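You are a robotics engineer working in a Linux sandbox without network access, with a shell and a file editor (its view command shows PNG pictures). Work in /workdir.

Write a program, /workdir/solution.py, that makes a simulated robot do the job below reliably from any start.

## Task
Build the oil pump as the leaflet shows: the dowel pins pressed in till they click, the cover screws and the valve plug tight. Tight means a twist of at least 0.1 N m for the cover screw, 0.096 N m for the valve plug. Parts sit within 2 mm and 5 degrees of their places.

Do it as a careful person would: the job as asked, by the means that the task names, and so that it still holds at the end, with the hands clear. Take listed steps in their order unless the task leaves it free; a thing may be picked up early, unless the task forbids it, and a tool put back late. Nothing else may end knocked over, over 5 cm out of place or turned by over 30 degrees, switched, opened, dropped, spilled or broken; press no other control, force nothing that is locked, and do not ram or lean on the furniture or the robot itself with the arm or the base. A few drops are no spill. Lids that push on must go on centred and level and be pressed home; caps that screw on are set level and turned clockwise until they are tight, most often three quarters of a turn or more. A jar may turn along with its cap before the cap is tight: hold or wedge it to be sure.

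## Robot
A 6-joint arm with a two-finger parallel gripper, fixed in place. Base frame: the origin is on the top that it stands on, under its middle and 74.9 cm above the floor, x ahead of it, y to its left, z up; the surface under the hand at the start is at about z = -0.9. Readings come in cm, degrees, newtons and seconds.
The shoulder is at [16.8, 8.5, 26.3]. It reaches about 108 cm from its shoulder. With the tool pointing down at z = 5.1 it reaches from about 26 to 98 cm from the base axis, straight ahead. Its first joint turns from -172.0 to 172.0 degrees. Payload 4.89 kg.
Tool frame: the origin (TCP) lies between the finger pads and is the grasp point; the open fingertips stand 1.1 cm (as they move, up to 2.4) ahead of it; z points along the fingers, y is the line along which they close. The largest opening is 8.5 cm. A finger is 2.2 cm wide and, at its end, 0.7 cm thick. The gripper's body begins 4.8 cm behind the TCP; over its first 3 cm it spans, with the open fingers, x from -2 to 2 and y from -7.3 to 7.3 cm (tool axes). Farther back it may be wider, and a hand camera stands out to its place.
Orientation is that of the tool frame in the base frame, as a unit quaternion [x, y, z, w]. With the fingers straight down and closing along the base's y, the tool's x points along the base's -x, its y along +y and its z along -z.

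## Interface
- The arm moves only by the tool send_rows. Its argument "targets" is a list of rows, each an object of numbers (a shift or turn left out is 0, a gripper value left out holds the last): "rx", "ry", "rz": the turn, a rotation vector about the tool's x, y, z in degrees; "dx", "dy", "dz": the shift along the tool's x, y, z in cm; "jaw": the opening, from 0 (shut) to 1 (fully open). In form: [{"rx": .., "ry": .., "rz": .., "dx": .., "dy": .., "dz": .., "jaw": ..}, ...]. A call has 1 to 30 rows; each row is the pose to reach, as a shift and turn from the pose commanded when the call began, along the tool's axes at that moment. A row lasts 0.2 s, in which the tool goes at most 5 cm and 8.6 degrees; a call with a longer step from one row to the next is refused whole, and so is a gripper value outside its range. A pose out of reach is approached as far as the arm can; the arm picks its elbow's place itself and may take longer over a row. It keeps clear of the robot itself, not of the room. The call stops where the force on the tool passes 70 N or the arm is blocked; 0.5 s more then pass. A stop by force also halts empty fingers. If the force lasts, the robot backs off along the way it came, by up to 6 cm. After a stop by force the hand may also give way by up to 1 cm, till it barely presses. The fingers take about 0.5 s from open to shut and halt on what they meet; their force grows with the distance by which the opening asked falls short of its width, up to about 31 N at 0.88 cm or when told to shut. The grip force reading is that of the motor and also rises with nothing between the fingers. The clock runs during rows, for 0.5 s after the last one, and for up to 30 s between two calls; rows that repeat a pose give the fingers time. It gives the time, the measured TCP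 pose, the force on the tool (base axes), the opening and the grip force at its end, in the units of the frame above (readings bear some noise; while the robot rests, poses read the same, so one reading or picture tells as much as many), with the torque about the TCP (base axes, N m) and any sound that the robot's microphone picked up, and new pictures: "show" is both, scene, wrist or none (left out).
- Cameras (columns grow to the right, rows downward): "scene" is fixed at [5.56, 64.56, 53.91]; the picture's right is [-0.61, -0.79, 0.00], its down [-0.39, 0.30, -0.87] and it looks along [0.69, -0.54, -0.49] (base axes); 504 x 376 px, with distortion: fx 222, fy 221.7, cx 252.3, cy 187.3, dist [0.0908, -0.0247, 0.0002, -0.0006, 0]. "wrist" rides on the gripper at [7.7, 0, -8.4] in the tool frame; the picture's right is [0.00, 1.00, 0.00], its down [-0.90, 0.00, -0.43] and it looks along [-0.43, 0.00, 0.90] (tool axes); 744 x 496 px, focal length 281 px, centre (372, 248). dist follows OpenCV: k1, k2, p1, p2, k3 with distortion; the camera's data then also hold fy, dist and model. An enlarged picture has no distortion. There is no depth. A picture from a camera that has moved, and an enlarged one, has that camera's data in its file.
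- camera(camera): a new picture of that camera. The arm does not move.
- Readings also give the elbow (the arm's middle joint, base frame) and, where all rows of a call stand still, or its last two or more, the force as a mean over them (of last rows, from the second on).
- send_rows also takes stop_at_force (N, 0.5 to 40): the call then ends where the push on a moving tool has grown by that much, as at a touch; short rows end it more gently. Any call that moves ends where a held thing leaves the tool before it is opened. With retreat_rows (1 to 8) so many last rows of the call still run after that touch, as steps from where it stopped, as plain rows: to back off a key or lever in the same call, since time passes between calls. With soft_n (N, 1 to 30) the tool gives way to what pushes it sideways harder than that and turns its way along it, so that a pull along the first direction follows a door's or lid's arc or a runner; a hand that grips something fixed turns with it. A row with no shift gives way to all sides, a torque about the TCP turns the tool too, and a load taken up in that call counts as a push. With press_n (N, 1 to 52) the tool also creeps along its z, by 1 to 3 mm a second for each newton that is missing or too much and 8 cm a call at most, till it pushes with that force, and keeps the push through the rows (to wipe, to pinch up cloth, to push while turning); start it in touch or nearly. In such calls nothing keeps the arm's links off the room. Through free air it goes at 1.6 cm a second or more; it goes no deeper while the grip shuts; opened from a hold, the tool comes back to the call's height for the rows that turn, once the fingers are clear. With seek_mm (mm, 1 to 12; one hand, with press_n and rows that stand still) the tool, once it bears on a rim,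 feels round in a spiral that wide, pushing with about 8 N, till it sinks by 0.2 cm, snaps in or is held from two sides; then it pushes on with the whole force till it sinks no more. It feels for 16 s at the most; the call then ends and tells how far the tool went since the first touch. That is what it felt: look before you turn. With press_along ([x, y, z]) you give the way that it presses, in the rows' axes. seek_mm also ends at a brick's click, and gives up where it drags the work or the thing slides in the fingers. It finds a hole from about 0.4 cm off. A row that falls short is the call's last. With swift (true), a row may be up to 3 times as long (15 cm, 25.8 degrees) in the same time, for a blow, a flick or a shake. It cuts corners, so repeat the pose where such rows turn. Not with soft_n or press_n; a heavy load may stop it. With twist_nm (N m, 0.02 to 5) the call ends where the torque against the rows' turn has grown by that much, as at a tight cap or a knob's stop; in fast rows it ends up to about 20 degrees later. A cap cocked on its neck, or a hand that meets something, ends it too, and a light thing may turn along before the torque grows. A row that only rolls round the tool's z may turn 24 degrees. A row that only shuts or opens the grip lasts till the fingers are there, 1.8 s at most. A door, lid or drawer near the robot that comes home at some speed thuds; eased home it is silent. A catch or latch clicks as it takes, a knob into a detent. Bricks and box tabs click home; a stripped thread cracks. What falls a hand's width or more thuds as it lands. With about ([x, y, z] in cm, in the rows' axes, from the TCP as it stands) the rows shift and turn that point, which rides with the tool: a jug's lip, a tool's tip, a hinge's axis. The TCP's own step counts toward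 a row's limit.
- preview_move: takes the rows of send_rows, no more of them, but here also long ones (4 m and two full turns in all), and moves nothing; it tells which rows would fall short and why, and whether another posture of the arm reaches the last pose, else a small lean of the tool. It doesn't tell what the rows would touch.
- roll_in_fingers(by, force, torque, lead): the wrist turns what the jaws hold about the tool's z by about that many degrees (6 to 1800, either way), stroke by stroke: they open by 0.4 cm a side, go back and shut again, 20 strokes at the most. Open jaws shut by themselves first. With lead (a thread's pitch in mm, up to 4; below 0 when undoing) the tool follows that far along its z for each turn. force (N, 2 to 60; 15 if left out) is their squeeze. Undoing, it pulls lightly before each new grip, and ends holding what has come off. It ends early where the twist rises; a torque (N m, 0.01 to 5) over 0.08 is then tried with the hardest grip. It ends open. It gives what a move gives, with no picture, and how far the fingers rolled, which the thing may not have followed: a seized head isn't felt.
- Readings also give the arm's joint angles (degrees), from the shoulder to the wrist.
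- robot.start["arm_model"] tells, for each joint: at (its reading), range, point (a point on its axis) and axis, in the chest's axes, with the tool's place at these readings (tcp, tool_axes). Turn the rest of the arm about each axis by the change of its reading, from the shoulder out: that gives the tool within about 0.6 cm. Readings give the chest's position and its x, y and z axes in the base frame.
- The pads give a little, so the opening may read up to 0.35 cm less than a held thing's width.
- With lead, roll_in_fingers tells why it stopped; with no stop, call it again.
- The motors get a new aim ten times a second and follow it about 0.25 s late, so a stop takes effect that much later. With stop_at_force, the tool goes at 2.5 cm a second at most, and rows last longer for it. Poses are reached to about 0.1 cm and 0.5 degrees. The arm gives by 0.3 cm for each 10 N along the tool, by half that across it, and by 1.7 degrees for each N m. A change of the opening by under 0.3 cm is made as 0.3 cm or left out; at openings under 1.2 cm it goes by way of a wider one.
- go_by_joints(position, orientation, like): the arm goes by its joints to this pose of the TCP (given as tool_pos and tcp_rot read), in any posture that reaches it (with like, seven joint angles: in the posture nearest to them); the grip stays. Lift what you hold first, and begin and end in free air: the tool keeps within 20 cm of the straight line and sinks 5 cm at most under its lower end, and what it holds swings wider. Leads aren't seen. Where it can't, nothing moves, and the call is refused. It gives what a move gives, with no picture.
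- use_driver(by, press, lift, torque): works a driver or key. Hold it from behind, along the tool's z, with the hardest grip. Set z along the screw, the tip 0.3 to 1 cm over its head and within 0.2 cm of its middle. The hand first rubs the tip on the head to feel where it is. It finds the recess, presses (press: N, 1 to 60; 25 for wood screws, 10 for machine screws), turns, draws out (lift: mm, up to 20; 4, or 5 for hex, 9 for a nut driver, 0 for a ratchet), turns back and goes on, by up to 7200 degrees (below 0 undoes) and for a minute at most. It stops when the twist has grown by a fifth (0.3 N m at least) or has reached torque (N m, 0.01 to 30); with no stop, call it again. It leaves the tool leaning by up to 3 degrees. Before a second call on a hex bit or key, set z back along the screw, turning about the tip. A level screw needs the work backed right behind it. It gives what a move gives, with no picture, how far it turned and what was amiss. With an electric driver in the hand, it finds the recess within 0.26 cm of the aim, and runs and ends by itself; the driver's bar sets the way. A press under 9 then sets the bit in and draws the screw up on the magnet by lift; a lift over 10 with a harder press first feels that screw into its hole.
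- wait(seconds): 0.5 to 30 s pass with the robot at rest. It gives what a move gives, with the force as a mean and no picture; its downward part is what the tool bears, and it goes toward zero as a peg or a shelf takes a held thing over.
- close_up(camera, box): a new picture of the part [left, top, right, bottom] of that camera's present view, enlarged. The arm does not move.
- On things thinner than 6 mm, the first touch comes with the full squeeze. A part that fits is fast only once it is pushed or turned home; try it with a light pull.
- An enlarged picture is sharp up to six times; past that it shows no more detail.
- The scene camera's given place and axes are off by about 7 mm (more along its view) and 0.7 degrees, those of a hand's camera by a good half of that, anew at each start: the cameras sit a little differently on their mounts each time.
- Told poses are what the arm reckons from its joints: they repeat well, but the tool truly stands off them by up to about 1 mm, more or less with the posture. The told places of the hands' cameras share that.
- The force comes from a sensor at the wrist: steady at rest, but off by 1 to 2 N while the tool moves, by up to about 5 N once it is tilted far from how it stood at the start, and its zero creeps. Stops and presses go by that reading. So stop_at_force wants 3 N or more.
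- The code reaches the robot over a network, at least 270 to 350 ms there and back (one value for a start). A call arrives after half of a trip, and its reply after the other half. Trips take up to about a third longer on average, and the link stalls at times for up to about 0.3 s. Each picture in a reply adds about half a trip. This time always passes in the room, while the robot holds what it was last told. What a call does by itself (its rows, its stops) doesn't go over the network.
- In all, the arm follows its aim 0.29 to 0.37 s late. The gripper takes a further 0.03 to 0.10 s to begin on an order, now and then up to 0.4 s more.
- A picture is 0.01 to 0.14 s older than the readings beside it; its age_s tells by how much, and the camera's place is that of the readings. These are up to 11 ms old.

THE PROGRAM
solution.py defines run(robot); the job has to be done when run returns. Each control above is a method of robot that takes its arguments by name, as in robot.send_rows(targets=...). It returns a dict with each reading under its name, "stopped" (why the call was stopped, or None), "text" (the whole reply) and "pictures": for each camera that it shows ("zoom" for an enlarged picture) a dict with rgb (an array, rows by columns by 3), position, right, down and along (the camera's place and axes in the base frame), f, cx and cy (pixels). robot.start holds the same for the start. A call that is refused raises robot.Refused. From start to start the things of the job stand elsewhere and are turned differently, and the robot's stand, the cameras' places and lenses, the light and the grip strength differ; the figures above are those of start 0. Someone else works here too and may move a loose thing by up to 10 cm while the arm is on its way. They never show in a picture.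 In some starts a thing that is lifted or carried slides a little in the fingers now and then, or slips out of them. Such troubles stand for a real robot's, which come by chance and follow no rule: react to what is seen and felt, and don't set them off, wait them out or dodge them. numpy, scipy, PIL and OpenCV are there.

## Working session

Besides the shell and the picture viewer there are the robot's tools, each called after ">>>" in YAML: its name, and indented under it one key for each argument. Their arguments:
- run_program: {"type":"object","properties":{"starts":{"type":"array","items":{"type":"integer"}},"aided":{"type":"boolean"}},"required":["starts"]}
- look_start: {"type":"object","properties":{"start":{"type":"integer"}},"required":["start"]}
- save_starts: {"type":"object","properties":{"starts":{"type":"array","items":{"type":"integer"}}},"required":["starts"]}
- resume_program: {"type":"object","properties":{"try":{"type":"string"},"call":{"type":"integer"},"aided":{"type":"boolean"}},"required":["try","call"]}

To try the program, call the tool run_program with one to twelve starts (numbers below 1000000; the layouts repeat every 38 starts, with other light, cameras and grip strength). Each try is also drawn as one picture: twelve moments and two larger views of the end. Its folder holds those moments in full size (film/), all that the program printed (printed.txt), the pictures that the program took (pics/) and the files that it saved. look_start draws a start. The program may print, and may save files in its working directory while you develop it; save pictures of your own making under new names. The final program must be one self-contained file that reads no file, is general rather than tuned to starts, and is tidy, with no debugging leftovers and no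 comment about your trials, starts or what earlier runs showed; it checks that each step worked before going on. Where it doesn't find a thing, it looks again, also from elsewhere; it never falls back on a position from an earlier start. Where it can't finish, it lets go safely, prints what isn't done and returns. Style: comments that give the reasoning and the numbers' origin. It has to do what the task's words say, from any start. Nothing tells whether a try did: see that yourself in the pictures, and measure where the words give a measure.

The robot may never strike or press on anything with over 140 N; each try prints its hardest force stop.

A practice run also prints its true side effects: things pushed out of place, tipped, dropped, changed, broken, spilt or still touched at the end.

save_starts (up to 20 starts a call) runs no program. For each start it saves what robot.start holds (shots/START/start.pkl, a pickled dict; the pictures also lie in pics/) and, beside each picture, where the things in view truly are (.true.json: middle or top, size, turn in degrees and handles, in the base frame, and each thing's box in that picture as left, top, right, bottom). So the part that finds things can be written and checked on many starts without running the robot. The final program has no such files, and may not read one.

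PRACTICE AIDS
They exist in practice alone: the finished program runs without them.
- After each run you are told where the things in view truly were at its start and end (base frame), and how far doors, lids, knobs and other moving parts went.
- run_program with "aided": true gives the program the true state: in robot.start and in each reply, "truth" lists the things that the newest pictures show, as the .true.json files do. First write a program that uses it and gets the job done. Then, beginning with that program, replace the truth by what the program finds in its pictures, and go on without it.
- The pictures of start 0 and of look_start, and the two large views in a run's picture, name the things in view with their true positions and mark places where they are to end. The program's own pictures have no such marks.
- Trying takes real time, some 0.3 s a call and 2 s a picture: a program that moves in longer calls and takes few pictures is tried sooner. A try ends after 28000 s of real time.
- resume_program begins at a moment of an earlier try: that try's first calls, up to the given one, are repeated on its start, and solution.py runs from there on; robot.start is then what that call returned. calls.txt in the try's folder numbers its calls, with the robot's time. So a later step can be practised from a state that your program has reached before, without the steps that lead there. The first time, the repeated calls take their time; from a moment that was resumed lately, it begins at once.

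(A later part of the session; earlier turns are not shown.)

```bash
cd /workdir && sed -n '/STEP tightening/,/STEP the relief pl/p' runs/035_start13/log.txt | grep -v -E "mark|hover|grasp" | cut -c1-125 | head -52
```

```text
[639 874] STEP tightening the cover screws
[648 885]  locate screwdriver True 0.69 [12.99 18.88 -0.41] t0.4 h-1 y-173.4 moved 0.09
[662 903] SETBACK a move ended early: stopped in row 4: the held thing left the tool; the commanded pose is now the measured 
[663 904] STEP tightening the cover screws
[672 914]  locate screwdriver False 0.09 [11.62 17.78  2.97] t0.2 h5 y-173.4 moved 0.00
[690 935]  locate screwdriver True 0.69 [12.98 18.85 -0.39] t1.4 h-161 y-162.7 moved 0.07
[706 956]    in hand [ 0.17 -0.01  1.02] [ 1.  3. -1.] 0.71 3.21
[708 958]    in hand [ 0.   -0.    0.04] [-0. -0.  0.] 0.77 3.21
[708 958] SETBACK the screwdriver has shifted in the fingers
[722 977]    in hand [ 0.01  0.03 -0.01] [-0. -0. -0.] 0.76 3.21
[724 986]    feel False [ 0.    0.03 -0.15] F[0.4, -0.6, -0.8] Tz0.02 o3.21 
[726 989] STEP tightening the cover screws
[735 998]  locate screwdriver True 0.65 [13.06 18.94 -0.38] t1.4 h103 y-163.3 moved 0.16
[751 1020]    in hand [ 0.03  0.05 -0.05] [-0. -0.  0.] 0.81 3.16
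[753 1086]    ! 916.0 None [ 0.05  3.72 10.27] t179.5 h-21 y-171.4 F[0.9, -0.9, -2.1] Tz-0.01 o3.13 
[756 1089]    in hand [ 0.   -0.05  0.01] [ 0. -0. -5.] 0.72 3.13
[758 1150]    ! 513.0 None [0.1  3.73 9.62] t179.1 h16 y179.5 F[0.4, -0.8, -1.8] Tz0.0 o3.13 
[761 1153]    in hand [-0.13  0.02 -0.07] [ 0.  2. -2.] 0.74 3.13
[763 1207]    ! 777.0 the twist has grown [-0.    3.76  8.93] t179.1 h41 y-146.9 F[0.4, -0.1, -0.5] Tz-0.38 o3.13 
[768 1215]    in hand [ 0.01  0.   -0.03] [-0. -0. -2.] 0.74 3.13
[770 1280]    ! 938.0 None [-2.92 -2.25  9.76] t179.4 h143 y-167.8 F[0.7, -0.5, -2.3] Tz-0.01 o3.13 
[775 1285]    in hand [ 0.03  0.02 -0.04] [-0.  0. -1.] 0.74 3.13
[777 1347]    ! 704.0 None [-2.93 -2.24  9.58] t179.5 h142 y-170.1 F[1.0, -0.6, -2.1] Tz-0.02 o3.13 
[782 1352]    in hand [ 0.01 -0.05 -0.03] [ 0. -0.  0.] 0.74 3.13
[784 1410]    ! 260.0 the bit has found no recess [-2.98 -2.02  8.06] t178.3 h128 y-93.3 F[1.7, -0.6, -0.8] Tz-0.02 o3.08 
[789 1418]    in hand [-0.15  0.06 -0.39] [ 0.  3. -1.] 0.71 3.08
[791 1420]    in hand [ 0.02 -0.   -0.04] [ 0. -0.  1.] 0.69 3.08
[791 1420] SETBACK the screwdriver has shifted in the fingers
[805 1440]    in hand [ 0.02  0.01 -0.04] [ 0. -0.  1.] 0.70 3.08
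[807 1445]    feel True [0.07 0.05 2.5 ] F[1.4, -0.6, -1.6] Tz0.01 o3.08 
[810 1448]    in hand [ 0.03 -0.02 -0.05] [ 0. -0.  0.] 0.71 3.08
[812 1457]    feel False [ 0.18  0.05 -0.17] F[1.4, -0.3, -1.4] Tz0.02 o3.08 
[814 1460] STEP tightening the cover screws
[823 1470]  locate screwdriver False 0.09 [13.02 18.73 -0.51] t0.2 h-133 y-161.7 moved 0.00
[846 1499] sort_out (16, 16) ['screwdriver']
[855 1510]  examine [14.7 12.  -4.5] [(0.63, 'screwdriver')] [14.7  12.04 -4.57] t81.9 h169 y-105.6
[855 1510]   still missing []
[864 1519]  locate screwdriver True 0.64 [14.69 12.02 -4.56] t82.0 h169 y-105.4 moved 0.02
[865 1519]  stroke [13.55 12.24  0.14] t180.0 h174 y-96.5 [-0.23 -1.99  0.  ]
[881 1548]  locate screwdriver True 0.65 [14.59 11.35 -4.58] t82.2 h170 y-110.8 moved 0.32
[882 1548]  stroke [13.44 11.56  0.21] t180.0 h174 y-96.5 [-0.23 -1.99  0.  ]
[898 1579]  locate screwdriver True 0.71 [14.42 10.35 -4.62] t82.6 h172 y160.9 moved 0.07
[920 1615]    in hand [-0.    0.03 -0.07] [ 3.  2. -2.] 0.69 3.16
[922 1623]    feel False [ 0.02 -0.02 -0.04] F[1.9, 0.2, -0.1] Tz0.08 o3.16 
[933 1636]  locate screwdriver True 0.69 [13.16 18.95 -0.36] t1.6 h56 y-17.1 moved 0.12
[946 1659]    in hand [-0.01 -0.03 -0.05] [ 0. -0.  0.] 0.81 3.16
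[948 1684]    ! 3.0 the twist has grown [-3.02 -2.2   9.37] t179.4 h112 y84.7 F[1.5, -0.9, -0.1] Tz0.0 o3.16 
[954 1692]    in hand [ 0.01  0.05 -0.04] [-0. -0. -3.] 0.89 3.16
[956 1756]    ! 481.0 None [ 3.07 -2.33 10.27] t179.5 h29 y-179.2 F[1.0, -1.0, -2.2] Tz0.0 o3.16 
[959 1758]    in hand [ 0.02 -0.01 -0.04] [-0.  0. -1.] 0.77 3.16
[961 1811]    ! 171.0 None [ 3.07 -2.18 10.2 ] t179.9 h-176 y-174.5 F[1.5, -0.7, -1.7] Tz0.01 o3.16 
[964 1813]    in hand [0.02 0.01 0.01] [-0. -0. -1.] 0.79 3.16
```

```bash
cd /workdir; ls; wc -l src/*.py exp/dbg*.py; ls runs | tail -10; df -h . | tail -1
```

```text
dev
dump.py
exp
log.txt
mk.sh
mont.py
pics
runs
shots
showk.py
showp.py
solution.py
src
src_v1
start0
   141 src/00_head.py
   279 src/10_arm.py
   141 src/20_shapes.py
   254 src/30_vision.py
   259 src/40_things.py
   152 src/50_scout.py
   175 src/52_match.py
   265 src/55_survey.py
   209 src/60_grasp.py
   216 src/70_handle.py
   261 src/80_build.py
    44 exp/dbg.py
    80 exp/dbg2.py
  2476 total
032_start26
032_start75
033_start0
033_start1
033_start26
034_start1
035_start13
035_start20
035_start37
035_start5
/dev/vda        252G  4.1G   78G   5% /
```

```bash
cd /workdir; cat src/00_head.py src/10_arm.py
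```

```text
"""Builds the oil pump in the leaflet's order: outer rotor, inner rotor, two dowel pins, cover,
three cover screws, relief plunger, relief spring, valve plug.

Only the hand camera is used, since the room's camera may stand metres away. Its mount is
calibrated on the pump body. Every thing is found by fitting an edge model to several pictures,
and every grasp and path is checked against what was found. Lengths are in cm, angles in degrees,
forces in N. The sizes of the parts and of the hand were measured in enlarged pictures.
"""
import functools
import itertools
from contextlib import suppress
from dataclasses import dataclass

import cv2
import numpy as np
from numpy.lib.stride_tricks import sliding_window_view
from scipy import ndimage
from scipy.optimize import least_squares
from scipy.spatial import ConvexHull
from scipy.spatial.transform import Rotation


class Setback(Exception):
    """A step did not work out; whoever catches this looks again and tries anew."""


class NoWay(Setback):
    """The arm cannot get to a pose; it has not moved."""


class Lost(Exception):
    """The job cannot be finished."""


# ------------------------------------------------------------------------------------------------
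# Geometry. A pose is a 4 x 4 matrix in the base frame.
# ------------------------------------------------------------------------------------------------

X, Y, UP = np.eye(3)


def length(v):
    return np.linalg.norm(v, axis=-1)


def dot(a, b):
    return (a * b).sum(-1)


def unit(v):
    v = np.asarray(v, float)
    return v / np.maximum(length(v), 1e-12)[..., None]


def polar(radius, angle, z=0.0):
    return np.array([radius * np.cos(np.radians(angle)), radius * np.sin(np.radians(angle)), z])


def heading(v):
    return float(np.degrees(np.arctan2(v[1], v[0])))


def angle_between(a, b):
    return float(np.degrees(np.arccos(np.clip(unit(a) @ unit(b), -1, 1))))


def wrap(angle, period=360.0):
    return (angle + period / 2) % period - period / 2


def frame(position=(0, 0, 0), rotation=None):
    pose = np.eye(4)
    pose[:3, 3] = position
    if rotation is not None:
        pose[:3, :3] = rotation
    return pose


def shift(x=0.0, y=0.0, z=0.0):
    return frame((x, y, z))


def turn(axis, angle=1.0):
    return frame(rotation=cv2.Rodrigues(np.radians(np.asarray(axis, float) * angle))[0])


def turn_vector(pose):
    return np.degrees(Rotation.from_matrix(pose[:3, :3]).as_rotvec())


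def inverse(pose):
    return frame(-pose[:3, :3].T @ pose[:3, 3], pose[:3, :3].T)


def place_of(pose):
    return pose[..., :3, 3]


def axis_of(pose):
    return pose[..., :3, 2]


def carried(pose, points):
    """The points of a frame in the frame above it; several poses give several sets of points."""
    origin = place_of(pose) if pose.ndim == 2 else place_of(pose)[:, None]
    return np.asarray(points, float) @ np.swapaxes(pose[..., :3, :3], -1, -2) + origin


def apart(a, b):
    return length(place_of(a) - place_of(b))


def turned_by(a, b):
    return length(turn_vector(inverse(a) @ b))


def moved(pose, by):
    return frame(by) @ pose


def level(position, yaw):
    return frame(position) @ turn(UP, yaw)


def hand_down(position, yaw, tilt=0.0):
    """The fingers point down with the camera's side toward yaw; a positive tilt raises that side."""
    return level(position, yaw) @ turn(X, 180) @ turn(Y, tilt)


def blend(a, b, share):
    """The pose that lies this share of the straight way from a to b."""
    rotation = a @ turn(turn_vector(inverse(a) @ b), share)
    return frame(place_of(a) + share * (place_of(b) - place_of(a)), rotation[:3, :3])


def straight(a, b, step=4.0, step_angle=7.0):
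    """Poses from a to b, without a; the default steps keep under a row's 5 cm and 8.6 degrees."""
    count = int(np.ceil(max(1, apart(a, b) / step, turned_by(a, b) / step_angle)))
    return [blend(a, b, (i + 1) / count) for i in range(count)]


# ------------------------------------------------------------------------------------------------
# The arm and the hand
# ------------------------------------------------------------------------------------------------

# The lengths are those of robot.start["arm_model"]. The ranges keep a few degrees inside the true
# ones, off the wrist's singular postures, and under the 159 degrees at which the elbow is halted.
SHOULDER = np.array([6.0, 0.0, 26.3])
UPPER_ARM, FOREARM, SIDE_STEP, WRIST_LINK, HAND_LENGTH = 42.5, 39.22, 13.4, 10.0, 24.21
JOINT_RANGES = np.array([(-165, 165), (-90, 107), (10, 157.5), (-60, 268), (20, 160), (-171, 171)])
CAMERA = frame((7.725, -0.036, -8.472), np.c_[Y, (-0.90274, 0, -0.43019), (-0.43019, 0, 0.90274)])
FULL_OPENING = 8.5
PAD_WIDTH, PAD_LENGTH = 2.2, 3.75


def joints_for(poses, ranges=JOINT_RANGES):
    """The joint angles for tool poses, in the posture of the start; NaN where out of reach."""
    axis = axis_of(poses)
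    wrist = place_of(poses) - HAND_LENGTH * axis - SHOULDER
    with np.errstate(invalid="ignore"):
        pan = np.arctan2(wrist @ Y, wrist @ X) - np.arcsin(SIDE_STEP / length(wrist[..., :2]))
        ahead = np.stack([np.cos(pan), np.sin(pan), 0 * pan], -1)
        pitch = np.arctan2(-dot(axis, ahead), -axis @ UP)
        link = ahead * np.cos(pitch)[..., None] - UP * np.sin(pitch)[..., None]
        out, up = dot(wrist - WRIST_LINK * link, ahead), (wrist - WRIST_LINK * link) @ UP
        elbow = np.arccos((out ** 2 + up ** 2 - UPPER_ARM ** 2 - FOREARM ** 2)
                          / (2 * UPPER_ARM * FOREARM))
        lean = np.arctan2(out, up) - np.arctan2(FOREARM * np.sin(elbow),
                                                UPPER_ARM + FOREARM * np.cos(elbow))
        swivel = np.arccos(dot(axis, np.cross(UP, ahead)))
        roll = np.arctan2(dot(link, poses[..., :3, 1]), -dot(link, poses[..., :3, 0]))
        joints = np.degrees(np.stack([pan, lean, elbow, lean + elbow - pitch, swivel, roll], -1))
        within = ((joints >= ranges[:, 0]) & (joints <= ranges[:, 1])).all(-1)
    return np.where(within[..., None], joints, np.nan)


def pose_for(joints):
    pan, lean, elbow, wrist, swivel, roll = joints
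    return (level(SHOULDER, pan) @ turn(Y, lean) @ shift(z=UPPER_ARM) @ turn(Y, elbow)
            @ shift(z=FOREARM) @ turn(Y, -wrist) @ shift(WRIST_LINK, SIDE_STEP)
            @ turn(X, 90 - swivel) @ turn(Y, 180) @ turn(UP, roll) @ shift(z=HAND_LENGTH))


def reachable(poses):
    return ~np.isnan(joints_for(poses)[..., 0])


def arm_points(joints):
    """Points on the undersides of balls, 6.8 cm in radius, that enclose the arm's links."""
    pan, lean, elbow, wrist = np.radians(joints.T[:4, :, None])
    ahead = np.cos(pan) * X + np.sin(pan) * Y
    upper, fore, link = (size * (np.sin(angle) * ahead + np.cos(angle) * UP) for size, angle in (
        (UPPER_ARM, lean), (FOREARM, lean + elbow), (WRIST_LINK, lean + elbow - wrist + np.pi / 2)))
    side = SIDE_STEP * np.cross(UP, ahead)
    centres = [start + share * way
               for start, way, count in ((side, upper, 7), (upper, fore, 7),
                                         (upper + fore, side, 3), (upper + fore + side, link, 3))
               for share in np.linspace(0, 1, count)]
    ball = [polar(6.8 * np.cos(dip), angle, -6.8 * np.sin(dip))
            for dip, step in ((0, 30), (0.5, 30), (1, 45), (np.pi / 2, 360))
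            for angle in range(0, 360, step)]
    return (SHOULDER + np.stack(centres, 1)[:, :, None] + ball).reshape(len(joints), -1, 3)


def fingertip(opening):
    """How far the fingertips stand ahead of the TCP: they swing on links 5.715 cm long."""
    return np.sqrt(5.715 ** 2 - (opening / 2 - 0.52) ** 2) - 3.26


def fingertips(opening):
    """Points along the front edges of the two pads."""
    return np.array(list(itertools.product(np.linspace(-0.5, 0.5, 19) * PAD_WIDTH,
                                           (-opening / 2, opening / 2), [fingertip(opening)])))


def hand_boxes(opening):
    """The hand as boxes in the tool frame: one corner, the opposite one, the room to be left."""
    tip, half = fingertip(opening), opening / 2
    finger = [((-PAD_WIDTH / 2, half, tip - PAD_LENGTH), (PAD_WIDTH / 2, half + 0.7, tip), 0.0),
              ((-0.7, half + 0.7, tip - 4.0), (0.7, half + 1.3, tip - 0.65), 0.05),   # bracket
              ((-1.4, half + 0.2, tip - 5.5), (1.4, half + 3.2, tip - 3.75), 0.2),    # knuckle
              ((-2.0, 0.0, -9.5), (2.0, 7.3, -4.0), 0.3)]                             # links
    other = np.array([1, -1, 1])
    return ([(np.array(a), np.array(b), room) for a, b, room in finger]
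            + [(other * a, other * b, room) for a, b, room in finger]
            + [(np.array([-5.4, -1.3, -12.2]), np.array([9.7, 1.3, -8.2]), 0.8),      # camera
               (np.array([-3.7, -3.7, -20.0]), np.array([3.7, 3.7, -9.5]), 0.5)])     # body


@functools.lru_cache(maxsize=None)
def hand_points(opening, coarse=False):
    """Points all over the hand's boxes, set more closely on the fingers; or their corners only."""
    points = []
    for a, b, room in hand_boxes(opening):
        low, high = np.minimum(a, b) - room, np.maximum(a, b) + room
        counts = np.ceil((high - low) / (99 if coarse else min(0.55 + 3 * room, 1.9))).astype(int) + 1
        grid = np.array(list(itertools.product(*map(np.linspace, low, high, counts))))
        points.append(grid[((grid == low) | (grid == high)).any(1)])
    return np.vstack(points + [fingertips(opening)])


class Arm:
    """Moves the arm by poses. Rows count from the pose last commanded, which is tracked as aim."""

    def __init__(self, robot):
        self.robot = robot
        self.sounds, self.told_to_shut = "", False
        self.note(robot.start)
        self.aim = self.pose

    def note(self, reply):
        self.reply = reply
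        self.pose = frame(reply["tool_pos"], Rotation.from_quat(reply["tcp_rot"]).as_matrix())
        self.opening, self.twist = reply["opening"], reply["wrist_torque"][2]
        self.sounds += str(reply.get("heard") or "")

    @property
    def squeezes(self):
        return self.told_to_shut and self.opening > 0.3

    def rows(self, poses):
        steps = [inverse(self.aim) @ pose for pose in poses]
        return [dict(zip(("dx", "dy", "dz", "rx", "ry", "rz"),
                         np.r_[place_of(step), turn_vector(step)].tolist())) for step in steps]

    def follow(self, poses, opening=None, **stops):
        """Goes through the poses; gives the reason if that ended early."""
        jaw = {}
        if opening is not None:
            jaw, self.told_to_shut = {"jaw": min(float(opening) / FULL_OPENING, 1)}, opening == 0
        for first in range(0, len(poses), 30):
            part = poses[first:first + 30]
            self.note(self.robot.send_rows(targets=[row | jaw for row in self.rows(part)], **stops))
            ended = "out of reach" if "out of reach" in self.reply["text"] else self.reply["stopped"]
            self.aim = self.pose if ended or "press_n" in stops else part[-1]
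            if ended:
                return ended
        return None

    def glide(self, poses, opening=None):
        """Moves through free air. At rest there, the reading tells the commanded pose to within
        the motors' steps of about 1 mm, so half of a small difference goes into aim."""
        ended = self.follow(poses + poses[-1:], opening)
        if ended:
            raise Setback(f"a move ended early: {ended}")
        self.aim = blend(self.aim, self.pose, 1.0 if apart(self.aim, self.pose) > 0.13 else 0.5)

    def go(self, pose, step=4.0):
        self.glide(straight(self.aim, pose, step))

    def lift(self, height):
        self.go(raised(self.aim, height), step=1.0)

    def feel(self, pose, force, step=0.15):
        """Creeps toward the pose; true if something touched on the way."""
        ended = self.follow(straight(self.aim, pose, step) + [pose], stop_at_force=force)
        if ended and "force" not in ended:
            raise Setback(f"a move ended early: {ended}")
        return bool(ended)

    def set_jaws(self, opening):
        self.follow([self.aim], opening)

    def roll(self, angle, opening=None, sink=0.0, step=20.0, **stops):
        """Sets the jaws, then turns about the fingers' axis while going so far along it."""
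        if opening is not None:
            self.set_jaws(opening)
        shares = np.r_[np.linspace(0, 1, int(np.ceil(abs(angle) / step)) + 1)[1:], 1, 1]
        return self.follow([self.aim @ level(share * sink * UP, share * angle) for share in shares],
                           **stops)

    def drive(self, angle, torque):
        """Works a held screwdriver, pressing as for machine screws; gives the turn and the stop."""
        self.note(self.robot.use_driver(by=angle, press=10, lift=4, torque=torque))
        self.aim = self.pose
        return self.reply.get("turned") or 0.0, self.reply["stopped"] or ""

    def ease_off(self):
        """Brings a joint that a stop or the screwdriver has left outside its range back into it."""
        joints = joints_for(self.aim, JOINT_RANGES + (-20, 20))
        if not reachable(self.aim) and np.isfinite(joints).all():
            self.go(pose_for(np.clip(joints, *(JOINT_RANGES + (0.5, -0.5)).T)))

    def would_reach(self, poses):
        """Asks the robot itself, which alone knows where the arm would meet its own body."""
        picks = np.unique(np.linspace(len(poses) - 1, 0, 30).astype(int))
        try:
            reply = self.robot.preview_move(targets=self.rows([poses[i] for i in picks]))
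        except self.robot.Refused:
            return False
        return "would fall short" not in reply["text"]


def raised(pose, height):
    """The pose lifted; at the rim of the arm's reach it is also drawn toward the middle of that."""
    offset = (place_of(pose) - SHOULDER) * (1, 1, 0)
    inward = unit(offset) * np.sign(55 - length(offset))
    tries = [moved(pose, height * (UP + slant * inward)) for slant in (0, 0.1, 0.2, 0.35, 0.6)]
    return tries[int(np.argmax(reachable(np.array(tries))))]


# ------------------------------------------------------------------------------------------------
# Keeping clear of things
# ------------------------------------------------------------------------------------------------

TRAVEL_ROOM, TRAVEL_HEIGHT = 2.0, 1.6  # left round and over every thing while the hand travels


class Terrain:
    """The height of whatever stands on the bench, on a grid of 1 mm, each solid widened by room."""

    CELLS = 1150  # to each side of the base: a little more than the arm reaches

    def __init__(self, floor, solids, room):
        self.grid = np.full((2 * self.CELLS,) * 2, floor, np.float32)
        for points in sorted(solids, key=lambda solid: solid[:, 2].max()):
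            outline = cv2.convexHull(np.int32((points[:, :2] * 10 + self.CELLS) * 16))
            top = float(points[:, 2].max())
            cv2.fillConvexPoly(self.grid, outline, top, shift=4)
            if room:
                cv2.polylines(self.grid, [outline], True, top, round(20 * room), shift=4)

    def height(self, points):
        cells = np.rint(points[..., :2] * 10).astype(np.int32) + self.CELLS
        cells = np.clip(cells, 0, 2 * self.CELLS - 1)
        return self.grid[cells[..., 1], cells[..., 0]]

    def gap(self, points):
        return (points[..., 2] - self.height(points)).min(-1)

    def clearance(self, poses, opening, load=(), coarse=False):
        """For each tool pose, how far the hand, its load and the arm stay above everything; minus
        infinity where the pose is out of reach. The coarse check is quick but may be too hopeful."""
        poses = np.reshape(poses, (-1, 4, 4))
        joints = joints_for(poses)
        within = np.flatnonzero(~np.isnan(joints[:, 0]))
        points = np.vstack([hand_points(round(opening, 1), coarse), *load])
        gaps = np.full(len(poses), -np.inf)
        for some in np.array_split(within, len(within) * len(points) // 50000 + 1):
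            gaps[some] = self.gap(carried(poses[some], points))
            if len(some) and not coarse:
                gaps[some] = np.minimum(gaps[some], self.gap(arm_points(joints[some])))
        return gaps


def sweep(start, goal):
    """Poses along the straight way in joint space, which keeps every joint in its range. Where
    that way sags, it is lifted."""
    first, last = joints_for(start), joints_for(goal)
    if np.isnan([first, last]).any():
        return None
    count = 1
    while True:
        shares = np.linspace(0, 1, count + 1)
        poses = np.array([pose_for(first + share * (last - first)) for share in shares])
        poses[:, 2, 3] = np.maximum(poses[:, 2, 3], np.interp(shares, (0, 1), poses[[0, -1], 2, 3]))
        excess = max(max(apart(a, b) / 4.2, turned_by(a, b) / 7.8) for a, b in zip(poses, poses[1:]))
        if excess <= 1:
            return list(poses[1:])
        count = int(np.ceil(count * excess))


def route(start, goal, terrain, opening, load=()):
    """Straight up, across at the least height that clears everything, straight down.

    Nothing on the bench overhangs, so going up from a free pose and down to one is free too."""
    points = np.vstack([hand_points(round(opening, 1)), *load])
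    lows = [carried(pose, points)[:, 2].min() for pose in (start, goal)]
    for height in min(lows) + np.arange(0, 46, 2.5):
        up, over = (raised(pose, max(0, height - low)) for pose, low in zip((start, goal), lows))
        across = sweep(up, over)
        if across is None:
            continue
        between = [blend(a, b, 0.5) for a, b in zip([up] + across, across)]
        if terrain.clearance([up] + across + between, opening, load).min() > TRAVEL_HEIGHT - 0.2:
            return ((straight(start, up, 3) if height > lows[0] else []) + across
                    + (straight(over, goal, 3) if height > lows[1] else []))
    return None
```

```bash
cd /workdir; cat src/20_shapes.py src/30_vision.py
```

```text
# ------------------------------------------------------------------------------------------------
# Edge models
# ------------------------------------------------------------------------------------------------

def circle(radius, centre=(0, 0), count=40):
    angles = np.linspace(0, 2 * np.pi, count, endpoint=False)
    return np.c_[np.cos(angles), np.sin(angles)] * radius + np.asarray(centre)[:2]


def rectangle(size_x, size_y, centre=(0, 0)):
    return np.array([[1, -1], [1, 1], [-1, 1], [-1, -1]]) * [size_x / 2, size_y / 2] + centre


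def inset(outline, by):
    """A counter-clockwise outline with each of its sides moved inward."""
    sides = unit(np.roll(outline, -1, 0) - outline)
    inward = np.c_[-sides[:, 1], sides[:, 0]]
    before = np.roll(inward, 1, 0)
    return outline + by * (inward + before) / (1 + (inward * before).sum(1))[:, None]


class Shape:
    """A thing's edges, as points with their direction and the normals of the two faces there."""

    def __init__(self, spacing):
        self.spacing = spacing
        self._edges, self._lofts = [], []
        self._solid, self._lowest = None, -np.inf

    def loft(self, levels, creases=None, cornered=False, hollow=False):
        """Adds a body through the levels (z, outline), from the bottom up.

        creases gives, for each level, how surely its rim shows inside the silhouette;
        cornered says that the upright edges show too; a hollow loft is a hole."""
        rings = np.array([np.c_[outline, np.full(len(outline), z)] for z, outline in levels])
        sides = np.roll(rings, -1, 1) - rings
        faces = unit(np.cross(sides[:-1] + sides[1:], rings[1:] - rings[:-1]))
        cap = np.tile(UP, (1, rings.shape[1], 1))
        faces = np.concatenate([-cap, -faces if hollow else faces, cap])
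        for k, crease in enumerate(np.ones(len(rings)) if creases is None else creases):
            run = np.r_[0, np.cumsum(length(sides[k]))]
            count = max(8, round(run[-1] / self.spacing))
            along = (np.arange(count) + 0.5) * run[-1] / count
            i = np.searchsorted(run, along) - 1
            way = unit(sides[k][i])
            self._edges.append(np.c_[rings[k][i] + way * (along - run[i])[:, None], way,
                                     faces[k][i], faces[k + 1][i], np.full(count, crease)])
        for k in range(0 if hollow else len(rings) - 1):
            rise = rings[k + 1] - rings[k]
            count = round(length(rise).mean() / self.spacing)
            for share in (np.arange(count) + 0.5) / max(count, 1):
                self._edges.append(np.c_[rings[k] + share * rise, unit(rise), faces[k + 1],
                                         np.roll(faces[k + 1], 1, 0),
                                         np.full(len(rise), float(cornered))])
        self._lofts.append((rings, hollow))
        return self

    def turned(self, profile, creases=None, centre=(0, 0), hollow=False):
        return self.loft([(z, circle(r, centre)) for z, r in profile], creases, hollow=hollow)

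    def hole(self, centre, z, radius, chamfer):
        return self.turned([(z - chamfer, radius), (z, radius + chamfer)], None, centre, True)

    def drawn(self, outline, z):
        """Adds a line on a level face."""
        return self.loft([(z, outline)], hollow=True)

    def solids(self):
        """Convex slices that together enclose the shape, each as its corner points."""
        return [np.vstack(rings[k:k + 2]) for rings, hollow in self._lofts if not hollow
                for k in range(len(rings) - 1)]

    def corners(self):
        return np.vstack([np.vstack(rings) for rings, _ in self._lofts])

    def size(self):
        return length(self.corners).max()

    def girth(self):
        return length(self.corners[:, :2]).max()

    def template(self, pose, eye):
        """A hundred of the edges seen from about the direction of eye."""
        return self._template(tuple(4 * np.rint(8 * unit(carried(inverse(pose), eye)))))

    @functools.lru_cache(maxsize=None)
    def _template(self, eye):
        edges = self.edges(np.eye(4), eye)
        picks = np.linspace(0, len(edges[0]) - 1, min(len(edges[0]), 100)).astype(int)
        return [column[picks] for column in edges]

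    @functools.lru_cache(maxsize=None)
    def above(self, z):
        """The shape without its edges below z, for a part that is sunk in a hole."""
        part = Shape(self.spacing)
        part._lofts, part._edges, part._lowest = self._lofts, self._edges, z
        return part

    def _prepare(self):
        """Fills a grid with the bodies, by which edges that the thing itself hides are told."""
        self._edges = np.vstack(self._edges)
        points = self._edges[:, :3]
        self._cell = np.ptp(points, axis=0).max() / 150
        self._corner = points.min(0) - 3 * self._cell
        size = (np.ptp(points, axis=0) / self._cell).astype(int) + 7
        grid = np.zeros(size[::-1], np.uint8)
        for rings, hollow in self._lofts:
            heights = rings[:, 0, 2]
            for layer, z in enumerate(self._corner[2] + self._cell * np.arange(size[2])):
                if heights[0] < z <= heights[-1]:
                    k = np.searchsorted(heights, z) - 1
                    share = (z - heights[k]) / (heights[k + 1] - heights[k])
                    ring = rings[k] + share * (rings[k + 1] - rings[k]) - self._corner
                    cv2.fillPoly(grid[layer], [np.int32(ring[:, :2] / self._cell * 16)],
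                                 0 if hollow else 1, shift=4)
        self._solid = ndimage.binary_erosion(grid).T
        self._edges = self._edges[points[:, 2] >= self._lowest]
        self._steps = np.geomspace(3, 130, 22) * self._cell

    def edges(self, pose, eye):
        """Points, directions (both in the shape's frame) and weights of the edges seen from eye."""
        if self._solid is None:
            self._prepare()
        eye = carried(inverse(pose), eye)
        sight = eye - self._edges[:, :3]
        first = np.einsum("ij,ij->i", sight, self._edges[:, 6:9]) > 0
        second = np.einsum("ij,ij->i", sight, self._edges[:, 9:12]) > 0
        weight = np.where(first != second, 1.0, self._edges[:, 12] * first)
        edges, sight, weight = self._edges[weight > 0], unit(sight[weight > 0]), weight[weight > 0]
        weight = weight * length(np.cross(edges[:, 3:6], sight))
        rays = edges[:, None, :3] + sight[:, None] * self._steps[:, None]
        cells = np.rint((rays - self._corner) / self._cell).astype(int)
        cells = np.clip(cells, 0, np.array(self._solid.shape) - 1)
        seen = ~self._solid[cells[..., 0], cells[..., 1], cells[..., 2]].any(1) & (weight > 0.15)
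        return edges[seen, :3], edges[seen, 3:6], weight[seen]


# ------------------------------------------------------------------------------------------------
# Pictures, and fitting edge models to them
# ------------------------------------------------------------------------------------------------

DIRECTIONS = 12  # edge directions that a template tells apart, 15 degrees each


def nudged(pose, change):
    """The pose turned (change[:3]) and shifted (change[3:]) along its own axes."""
    return pose @ frame(change[3:6], turn(change[:3])[:3, :3])


def values_at(image, pixels):
    return np.float32(cv2.remap(image, np.float32(pixels), None, cv2.INTER_LINEAR,
                                borderMode=cv2.BORDER_REPLICATE))


class View:
    """One picture of the hand camera, with the camera's pose corrected by the mount's error."""

    def __init__(self, picture, mount, hand=None):
        self.rgb = np.ascontiguousarray(picture["rgb"], np.uint8)
        self._pyramid = [self.rgb]
        self.told = frame(picture["position"],
                          np.c_[picture["right"], picture["down"], picture["along"]])
        self.focal = picture["f"]
        self.centre = np.array([picture["cx"], picture["cy"]]) - 0.5  # as array indices
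        self.remount(mount)
        self.usable = np.ones(self.rgb.shape[:2], np.uint8)
        for corners in hand or []:  # the links of the hand, which hide what lies behind them
            self.paint(self.usable, corners, 0)

    def paint(self, mask, solid, value):
        pixels = np.clip(self.project(solid), -2e4, 2e4)
        cv2.fillConvexPoly(mask, cv2.convexHull(np.int32(pixels)), value)

    def remount(self, mount):
        self.pose = self.told @ mount
        self.eye = place_of(self.pose)

    def project(self, points, pose=None):
        pose = self.pose if pose is None else pose
        local = (np.asarray(points, float) - pose[:3, 3]) @ pose[:3, :3]
        return self.centre + self.focal * local[..., :2] / np.maximum(local[..., 2:], 0.1)

    def ray(self, pixel):
        return unit(self.pose[:3, :3] @ np.r_[(np.asarray(pixel) - self.centre) / self.focal, 1])

    def on_level(self, pixel, z):
        ray = self.ray(pixel)
        return self.eye + ray * (z - self.eye[2]) / ray[2]

    def scale_at(self, point):
        """Pixels per cm."""
        return self.focal / ((point - self.eye) @ axis_of(self.pose))

    def shows(self, points):
        pixels = np.rint(self.project(points)).astype(int)
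        inside = np.clip(pixels, 3, np.array(self.usable.shape[::-1]) - 4)
        return (inside == pixels).all(-1) & (self.usable[inside[..., 1], inside[..., 0]] > 0)

    def sample(self, image, points, shrunk=1):
        """The values of the picture, or of an image made from it, at a 2-D array of points."""
        return values_at(image, self.project(points) / shrunk)

    def colours(self, points, spacing):
        """The colours at points that lie so many pixels apart, each a mean over about as many."""
        halvings = max(0, round(np.log2(spacing)))
        while len(self._pyramid) <= halvings:
            self._pyramid.append(cv2.pyrDown(self._pyramid[-1]))
        return self.sample(self._pyramid[halvings], points, 2 ** halvings)


def edge_field(rgb, usable, blur=0.9):
    """Twice the direction of the colour gradient, as a complex number whose size goes from 0 in
    plain grain to 1 on any clear edge, so that light and contrast do not matter."""
    energy = field = brightness = 0
    for channel in cv2.split(rgb):
        channel = cv2.GaussianBlur(np.float32(channel), (0, 0), blur)
        slope = (cv2.Scharr(channel, -1, 1, 0) + 1j * cv2.Scharr(channel, -1, 0, 1)) / 32
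        energy += np.abs(slope) ** 2
        field += slope ** 2
        brightness += channel / 3
    grain = float(np.percentile(energy[usable], 30)) if usable.any() else 1.0
    return field / (energy + 10 * grain + (0.035 * (brightness + 25)) ** 2) * usable


class TopView:
    """A view redrawn on a level plane, in which a level shift of a thing is a plain shift."""

    def __init__(self, view, origin, reach, scale):
        self.view, self.origin, self.scale = view, origin, scale
        self.from_base = inverse(origin)
        self.eye = carried(self.from_base, view.eye)
        self.half = np.ceil(np.broadcast_to(reach, 2) * scale).astype(int)
        xs, ys = np.meshgrid(*(np.arange(-h, h + 1) / scale for h in self.half))
        self.points = carried(origin, np.dstack([xs, ys, 0 * xs]))
        self.rgb = view.colours(self.points, view.focal / length(self.eye) / scale)
        self.usable = ndimage.binary_erosion(view.shows(self.points), iterations=2)

    def pixel(self, points):
        points = carried(self.from_base, points)
        flat = self.eye + (points - self.eye) * self.eye[2] / (self.eye[2] - points[..., 2:])
        return flat[..., :2] * self.scale + self.half

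    def strokes(self, pose, points, ways):
        """The pixels of a shape's edge points, and the index of the direction at each."""
        pixels = self.pixel(carried(pose, points))
        tangent = self.pixel(carried(pose, points + 0.01 * ways)) - pixels
        normal = np.arctan2(tangent[..., 0], -tangent[..., 1])
        return pixels, np.rint(normal / np.pi * DIRECTIONS).astype(int) % DIRECTIONS

    def responses(self):
        """For each direction, how well each pixel agrees with an edge of that direction."""
        field = edge_field(self.rgb, self.usable)
        size = np.abs(field)
        maps = []
        for k in range(DIRECTIONS):
            agree = (field * np.exp(-2j * np.pi * k / DIRECTIONS)).real / (size + 1e-6)
            exact = np.float32(size * np.maximum(agree, 0) ** 2)
            maps.append(0.6 * cv2.dilate(exact, np.ones((3, 3))) + 0.4 * exact)
        maps = np.array(maps)
        return maps - 0.5 * maps.mean(0)  # clutter, which agrees with any direction, counts less


def search(shape, views, origin, reach, scale, attitudes, keep=6):
    """The best poses of a shape within reach (x, y) of the level frame origin, as (score, pose).

    attitudes lists (rotation, heights): each rotation is tried at its heights above origin."""
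    reach = np.broadcast_to(reach, 2)
    tallest = max(max(np.abs(heights)) for _, heights in attitudes)
    tops = [TopView(view, origin, 1.1 * reach + 1.6 * shape.size + tallest + 0.5, scale)
            for view in views]
    responses = [top.responses() for top in tops]
    xs, ys = (np.arange(-int(r * scale), int(r * scale) + 1) / scale for r in reach)
    found = []
    for rotation, heights in attitudes:
        pose = origin @ shift(z=np.mean(heights)) @ rotation
        total = np.zeros((len(heights), len(ys), len(xs)), np.float32)
        for top, response in zip(tops, responses):
            points, ways, weights = shape.template(pose, top.view.eye)
            pixels, direction = top.strokes(pose, points, ways)
            ends = top.pixel(carried(origin, [[[xs[i], ys[i], z] for i in (0, -1)] for z in heights]))
            low = np.floor(ends.min((0, 1))).astype(int)
            window = np.ceil(ends.max((0, 1))).astype(int) - low + 1
            windows = sliding_window_view(response, window[::-1], (1, 2))
            at = np.rint(pixels - top.pixel(place_of(pose))).astype(int) + low
            at = np.clip(at, 0, np.array(windows.shape[2:0:-1]) - 1)
            scores = np.tensordot(np.float32(weights / weights.sum()),
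                                  windows[direction, at[:, 1], at[:, 0]], 1)
            for k, (first, last) in enumerate(ends - low + 0.5):
                rows = np.linspace(first[1], last[1], len(ys)).astype(int)
                total[k] += scores[rows][:, np.linspace(first[0], last[0], len(xs)).astype(int)]
        k, row, column = np.unravel_index(total.argmax(), total.shape)
        found.append((total.max() / len(views), origin @ shift(xs[column], ys[row], heights[k]) @ rotation))
    return distinct(found, keep, 6 / scale, 17)


def distinct(found, keep, distance, angle):
    """The best of some (score, pose), without those that are much the same as a better one."""
    best = []
    for score, pose in sorted(found, key=lambda item: -item[0]):
        if all(apart(pose, other) > distance or turned_by(pose, other) > angle for _, other in best):
            best.append((score, pose))
        if len(best) == keep:
            break
    return best


def find_edges(view, shape, pose, within):
    """Looks across each model edge, within so many cm, for the nearest clear edge in the picture.

    Gives the model points, the pixels found, the edges' normals in the picture, the model's
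    weights and how clear each find is (0 to 1)."""
    points, ways, weights = shape.edges(pose, view.eye)
    shown = view.shows(carried(pose, points))
    points, ways, weights = points[shown], ways[shown], weights[shown]
    pixels = view.project(carried(pose, points))
    if not len(points):
        return points, pixels, pixels, weights, weights
    tangent = unit(view.project(carried(pose, points + 0.01 * ways)) - pixels)
    normal = np.c_[-tangent[:, 1], tangent[:, 0]]
    span = max(2.0, within * view.scale_at(place_of(pose)))
    offsets = np.arange(-np.ceil(span) - 4, np.ceil(span) + 5)
    line = pixels[:, None] + offsets[:, None] * normal[:, None]
    strips = [values_at(view.rgb, line + aside * tangent[:, None]) for aside in (-3, -1.5, 0, 1.5, 3)]
    strip = np.mean(strips, 0)
    slope = length(ndimage.gaussian_filter1d(strip, 1.1, axis=1, order=1))
    askew = length(ndimage.gaussian_filter1d(strips[4] + strips[3] - strips[1] - strips[0], 1.1, axis=1)) / 9
    floor = 2.5 * np.percentile(slope, 15).clip(0, 0.6) + 0.012 * (strip.mean(2) + 25)
    clear = slope ** 2 / (slope ** 2 + floor ** 2 + 4 * askew ** 2)
    peak = (slope >= np.roll(slope, 1, 1)) & (slope > np.roll(slope, -1, 1)) & (np.abs(offsets) <= span + 0.5)
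    merit = peak * clear * slope ** 0.25 * np.exp(-(offsets / span) ** 2)
    row, k = np.arange(len(points)), merit.argmax(1).clip(1, len(offsets) - 2)
    before, at, after = slope[row, k - 1], slope[row, k], slope[row, k + 1]
    offset = offsets[k] + (0.5 * (before - after) / np.minimum(before - 2 * at + after, -1e-6)).clip(-1, 1)
    return points, pixels + offset[:, None] * normal, normal, weights, clear[row, k] * peak[row, k]


# The ways in which a fit may move a thing, as rows of (turn about its x, y, z, shift along them).
FULL_FREEDOM = np.eye(6)
LEVEL_FREEDOM, SHIFT_FREEDOM, ROUND_FREEDOM = FULL_FREEDOM[2:], FULL_FREEDOM[3:], FULL_FREEDOM[[0, 1, 3, 4, 5]]
ONE_VIEW = 40.0  # the stiffness of fits to a single picture, which keeps the depth as it was known


def refine(shape, views, pose, freedom, ranges=(0.16, 0.1, 0.06, 0.04, 0.04), stiffness=1.0,
           with_mount=False):
    """Moves the pose till the model's edges lie on the pictures' edges (robust Gauss-Newton).

    A high stiffness leaves as it is what the pictures hardly tell, like the depth in a single one.
    With with_mount, the camera's mount is fitted too and the views are corrected for it."""
    free = np.vstack([np.c_[freedom, 0 * freedom], np.eye(12)[6 if with_mount else 12:]])
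    damping = np.diag(free ** 2 @ np.tile(np.repeat([2e-5, 2e-2], 3), 2)) * stiffness
    for within in ranges:
        finds = [find_edges(view, shape, pose, within) for view in views]
        trust = np.concatenate([weights * clear for *_, weights, clear in finds])
        if trust.sum() < 8:
            break

        def misses(change):
            trial = nudged(pose, change)
            return np.concatenate([
                ((view.project(carried(trial, points), nudged(view.pose, change[6:])) - pixels)
                 * normal).sum(1) / view.scale_at(place_of(pose))
                for view, (points, pixels, normal, _, _) in zip(views, finds)])

        miss = misses(np.zeros(12))
        slopes = np.array([(misses(way * 1e-3) - miss) / 1e-3 for way in free]).T
        step = np.zeros(len(free))
        for tolerance in (1.0, 0.5, 0.35, 0.35):
            weight = trust / (1 + ((miss + slopes @ step) / (tolerance * within)) ** 2) ** 2
            step = -np.linalg.solve(slopes.T @ (slopes * weight[:, None]) + damping,
                                    slopes.T @ (weight * miss))
        change = step @ free
        pose = nudged(pose, change)
        if with_mount:
            mount = nudged(np.linalg.inv(views[0].told) @ views[0].pose, change[6:])
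            for view in views:
                view.remount(mount)
    return pose


def agreement(shape, views, pose, within=0.035):
    """The share of the model's edges that the pictures show at their places."""
    got = wanted = 0.0
    for view in views:
        points, pixels, _, weights, clear = find_edges(view, shape, pose, within)
        span = max(1.5, within * view.scale_at(place_of(pose)))
        miss = length(pixels - view.project(carried(pose, points))) / span
        got += (weights * clear * np.exp(-miss ** 4)).sum()
        wanted += max(weights.sum(), 0.6 * shape.edges(pose, view.eye)[2].sum())
    return got / max(wanted, 1e-6)
```

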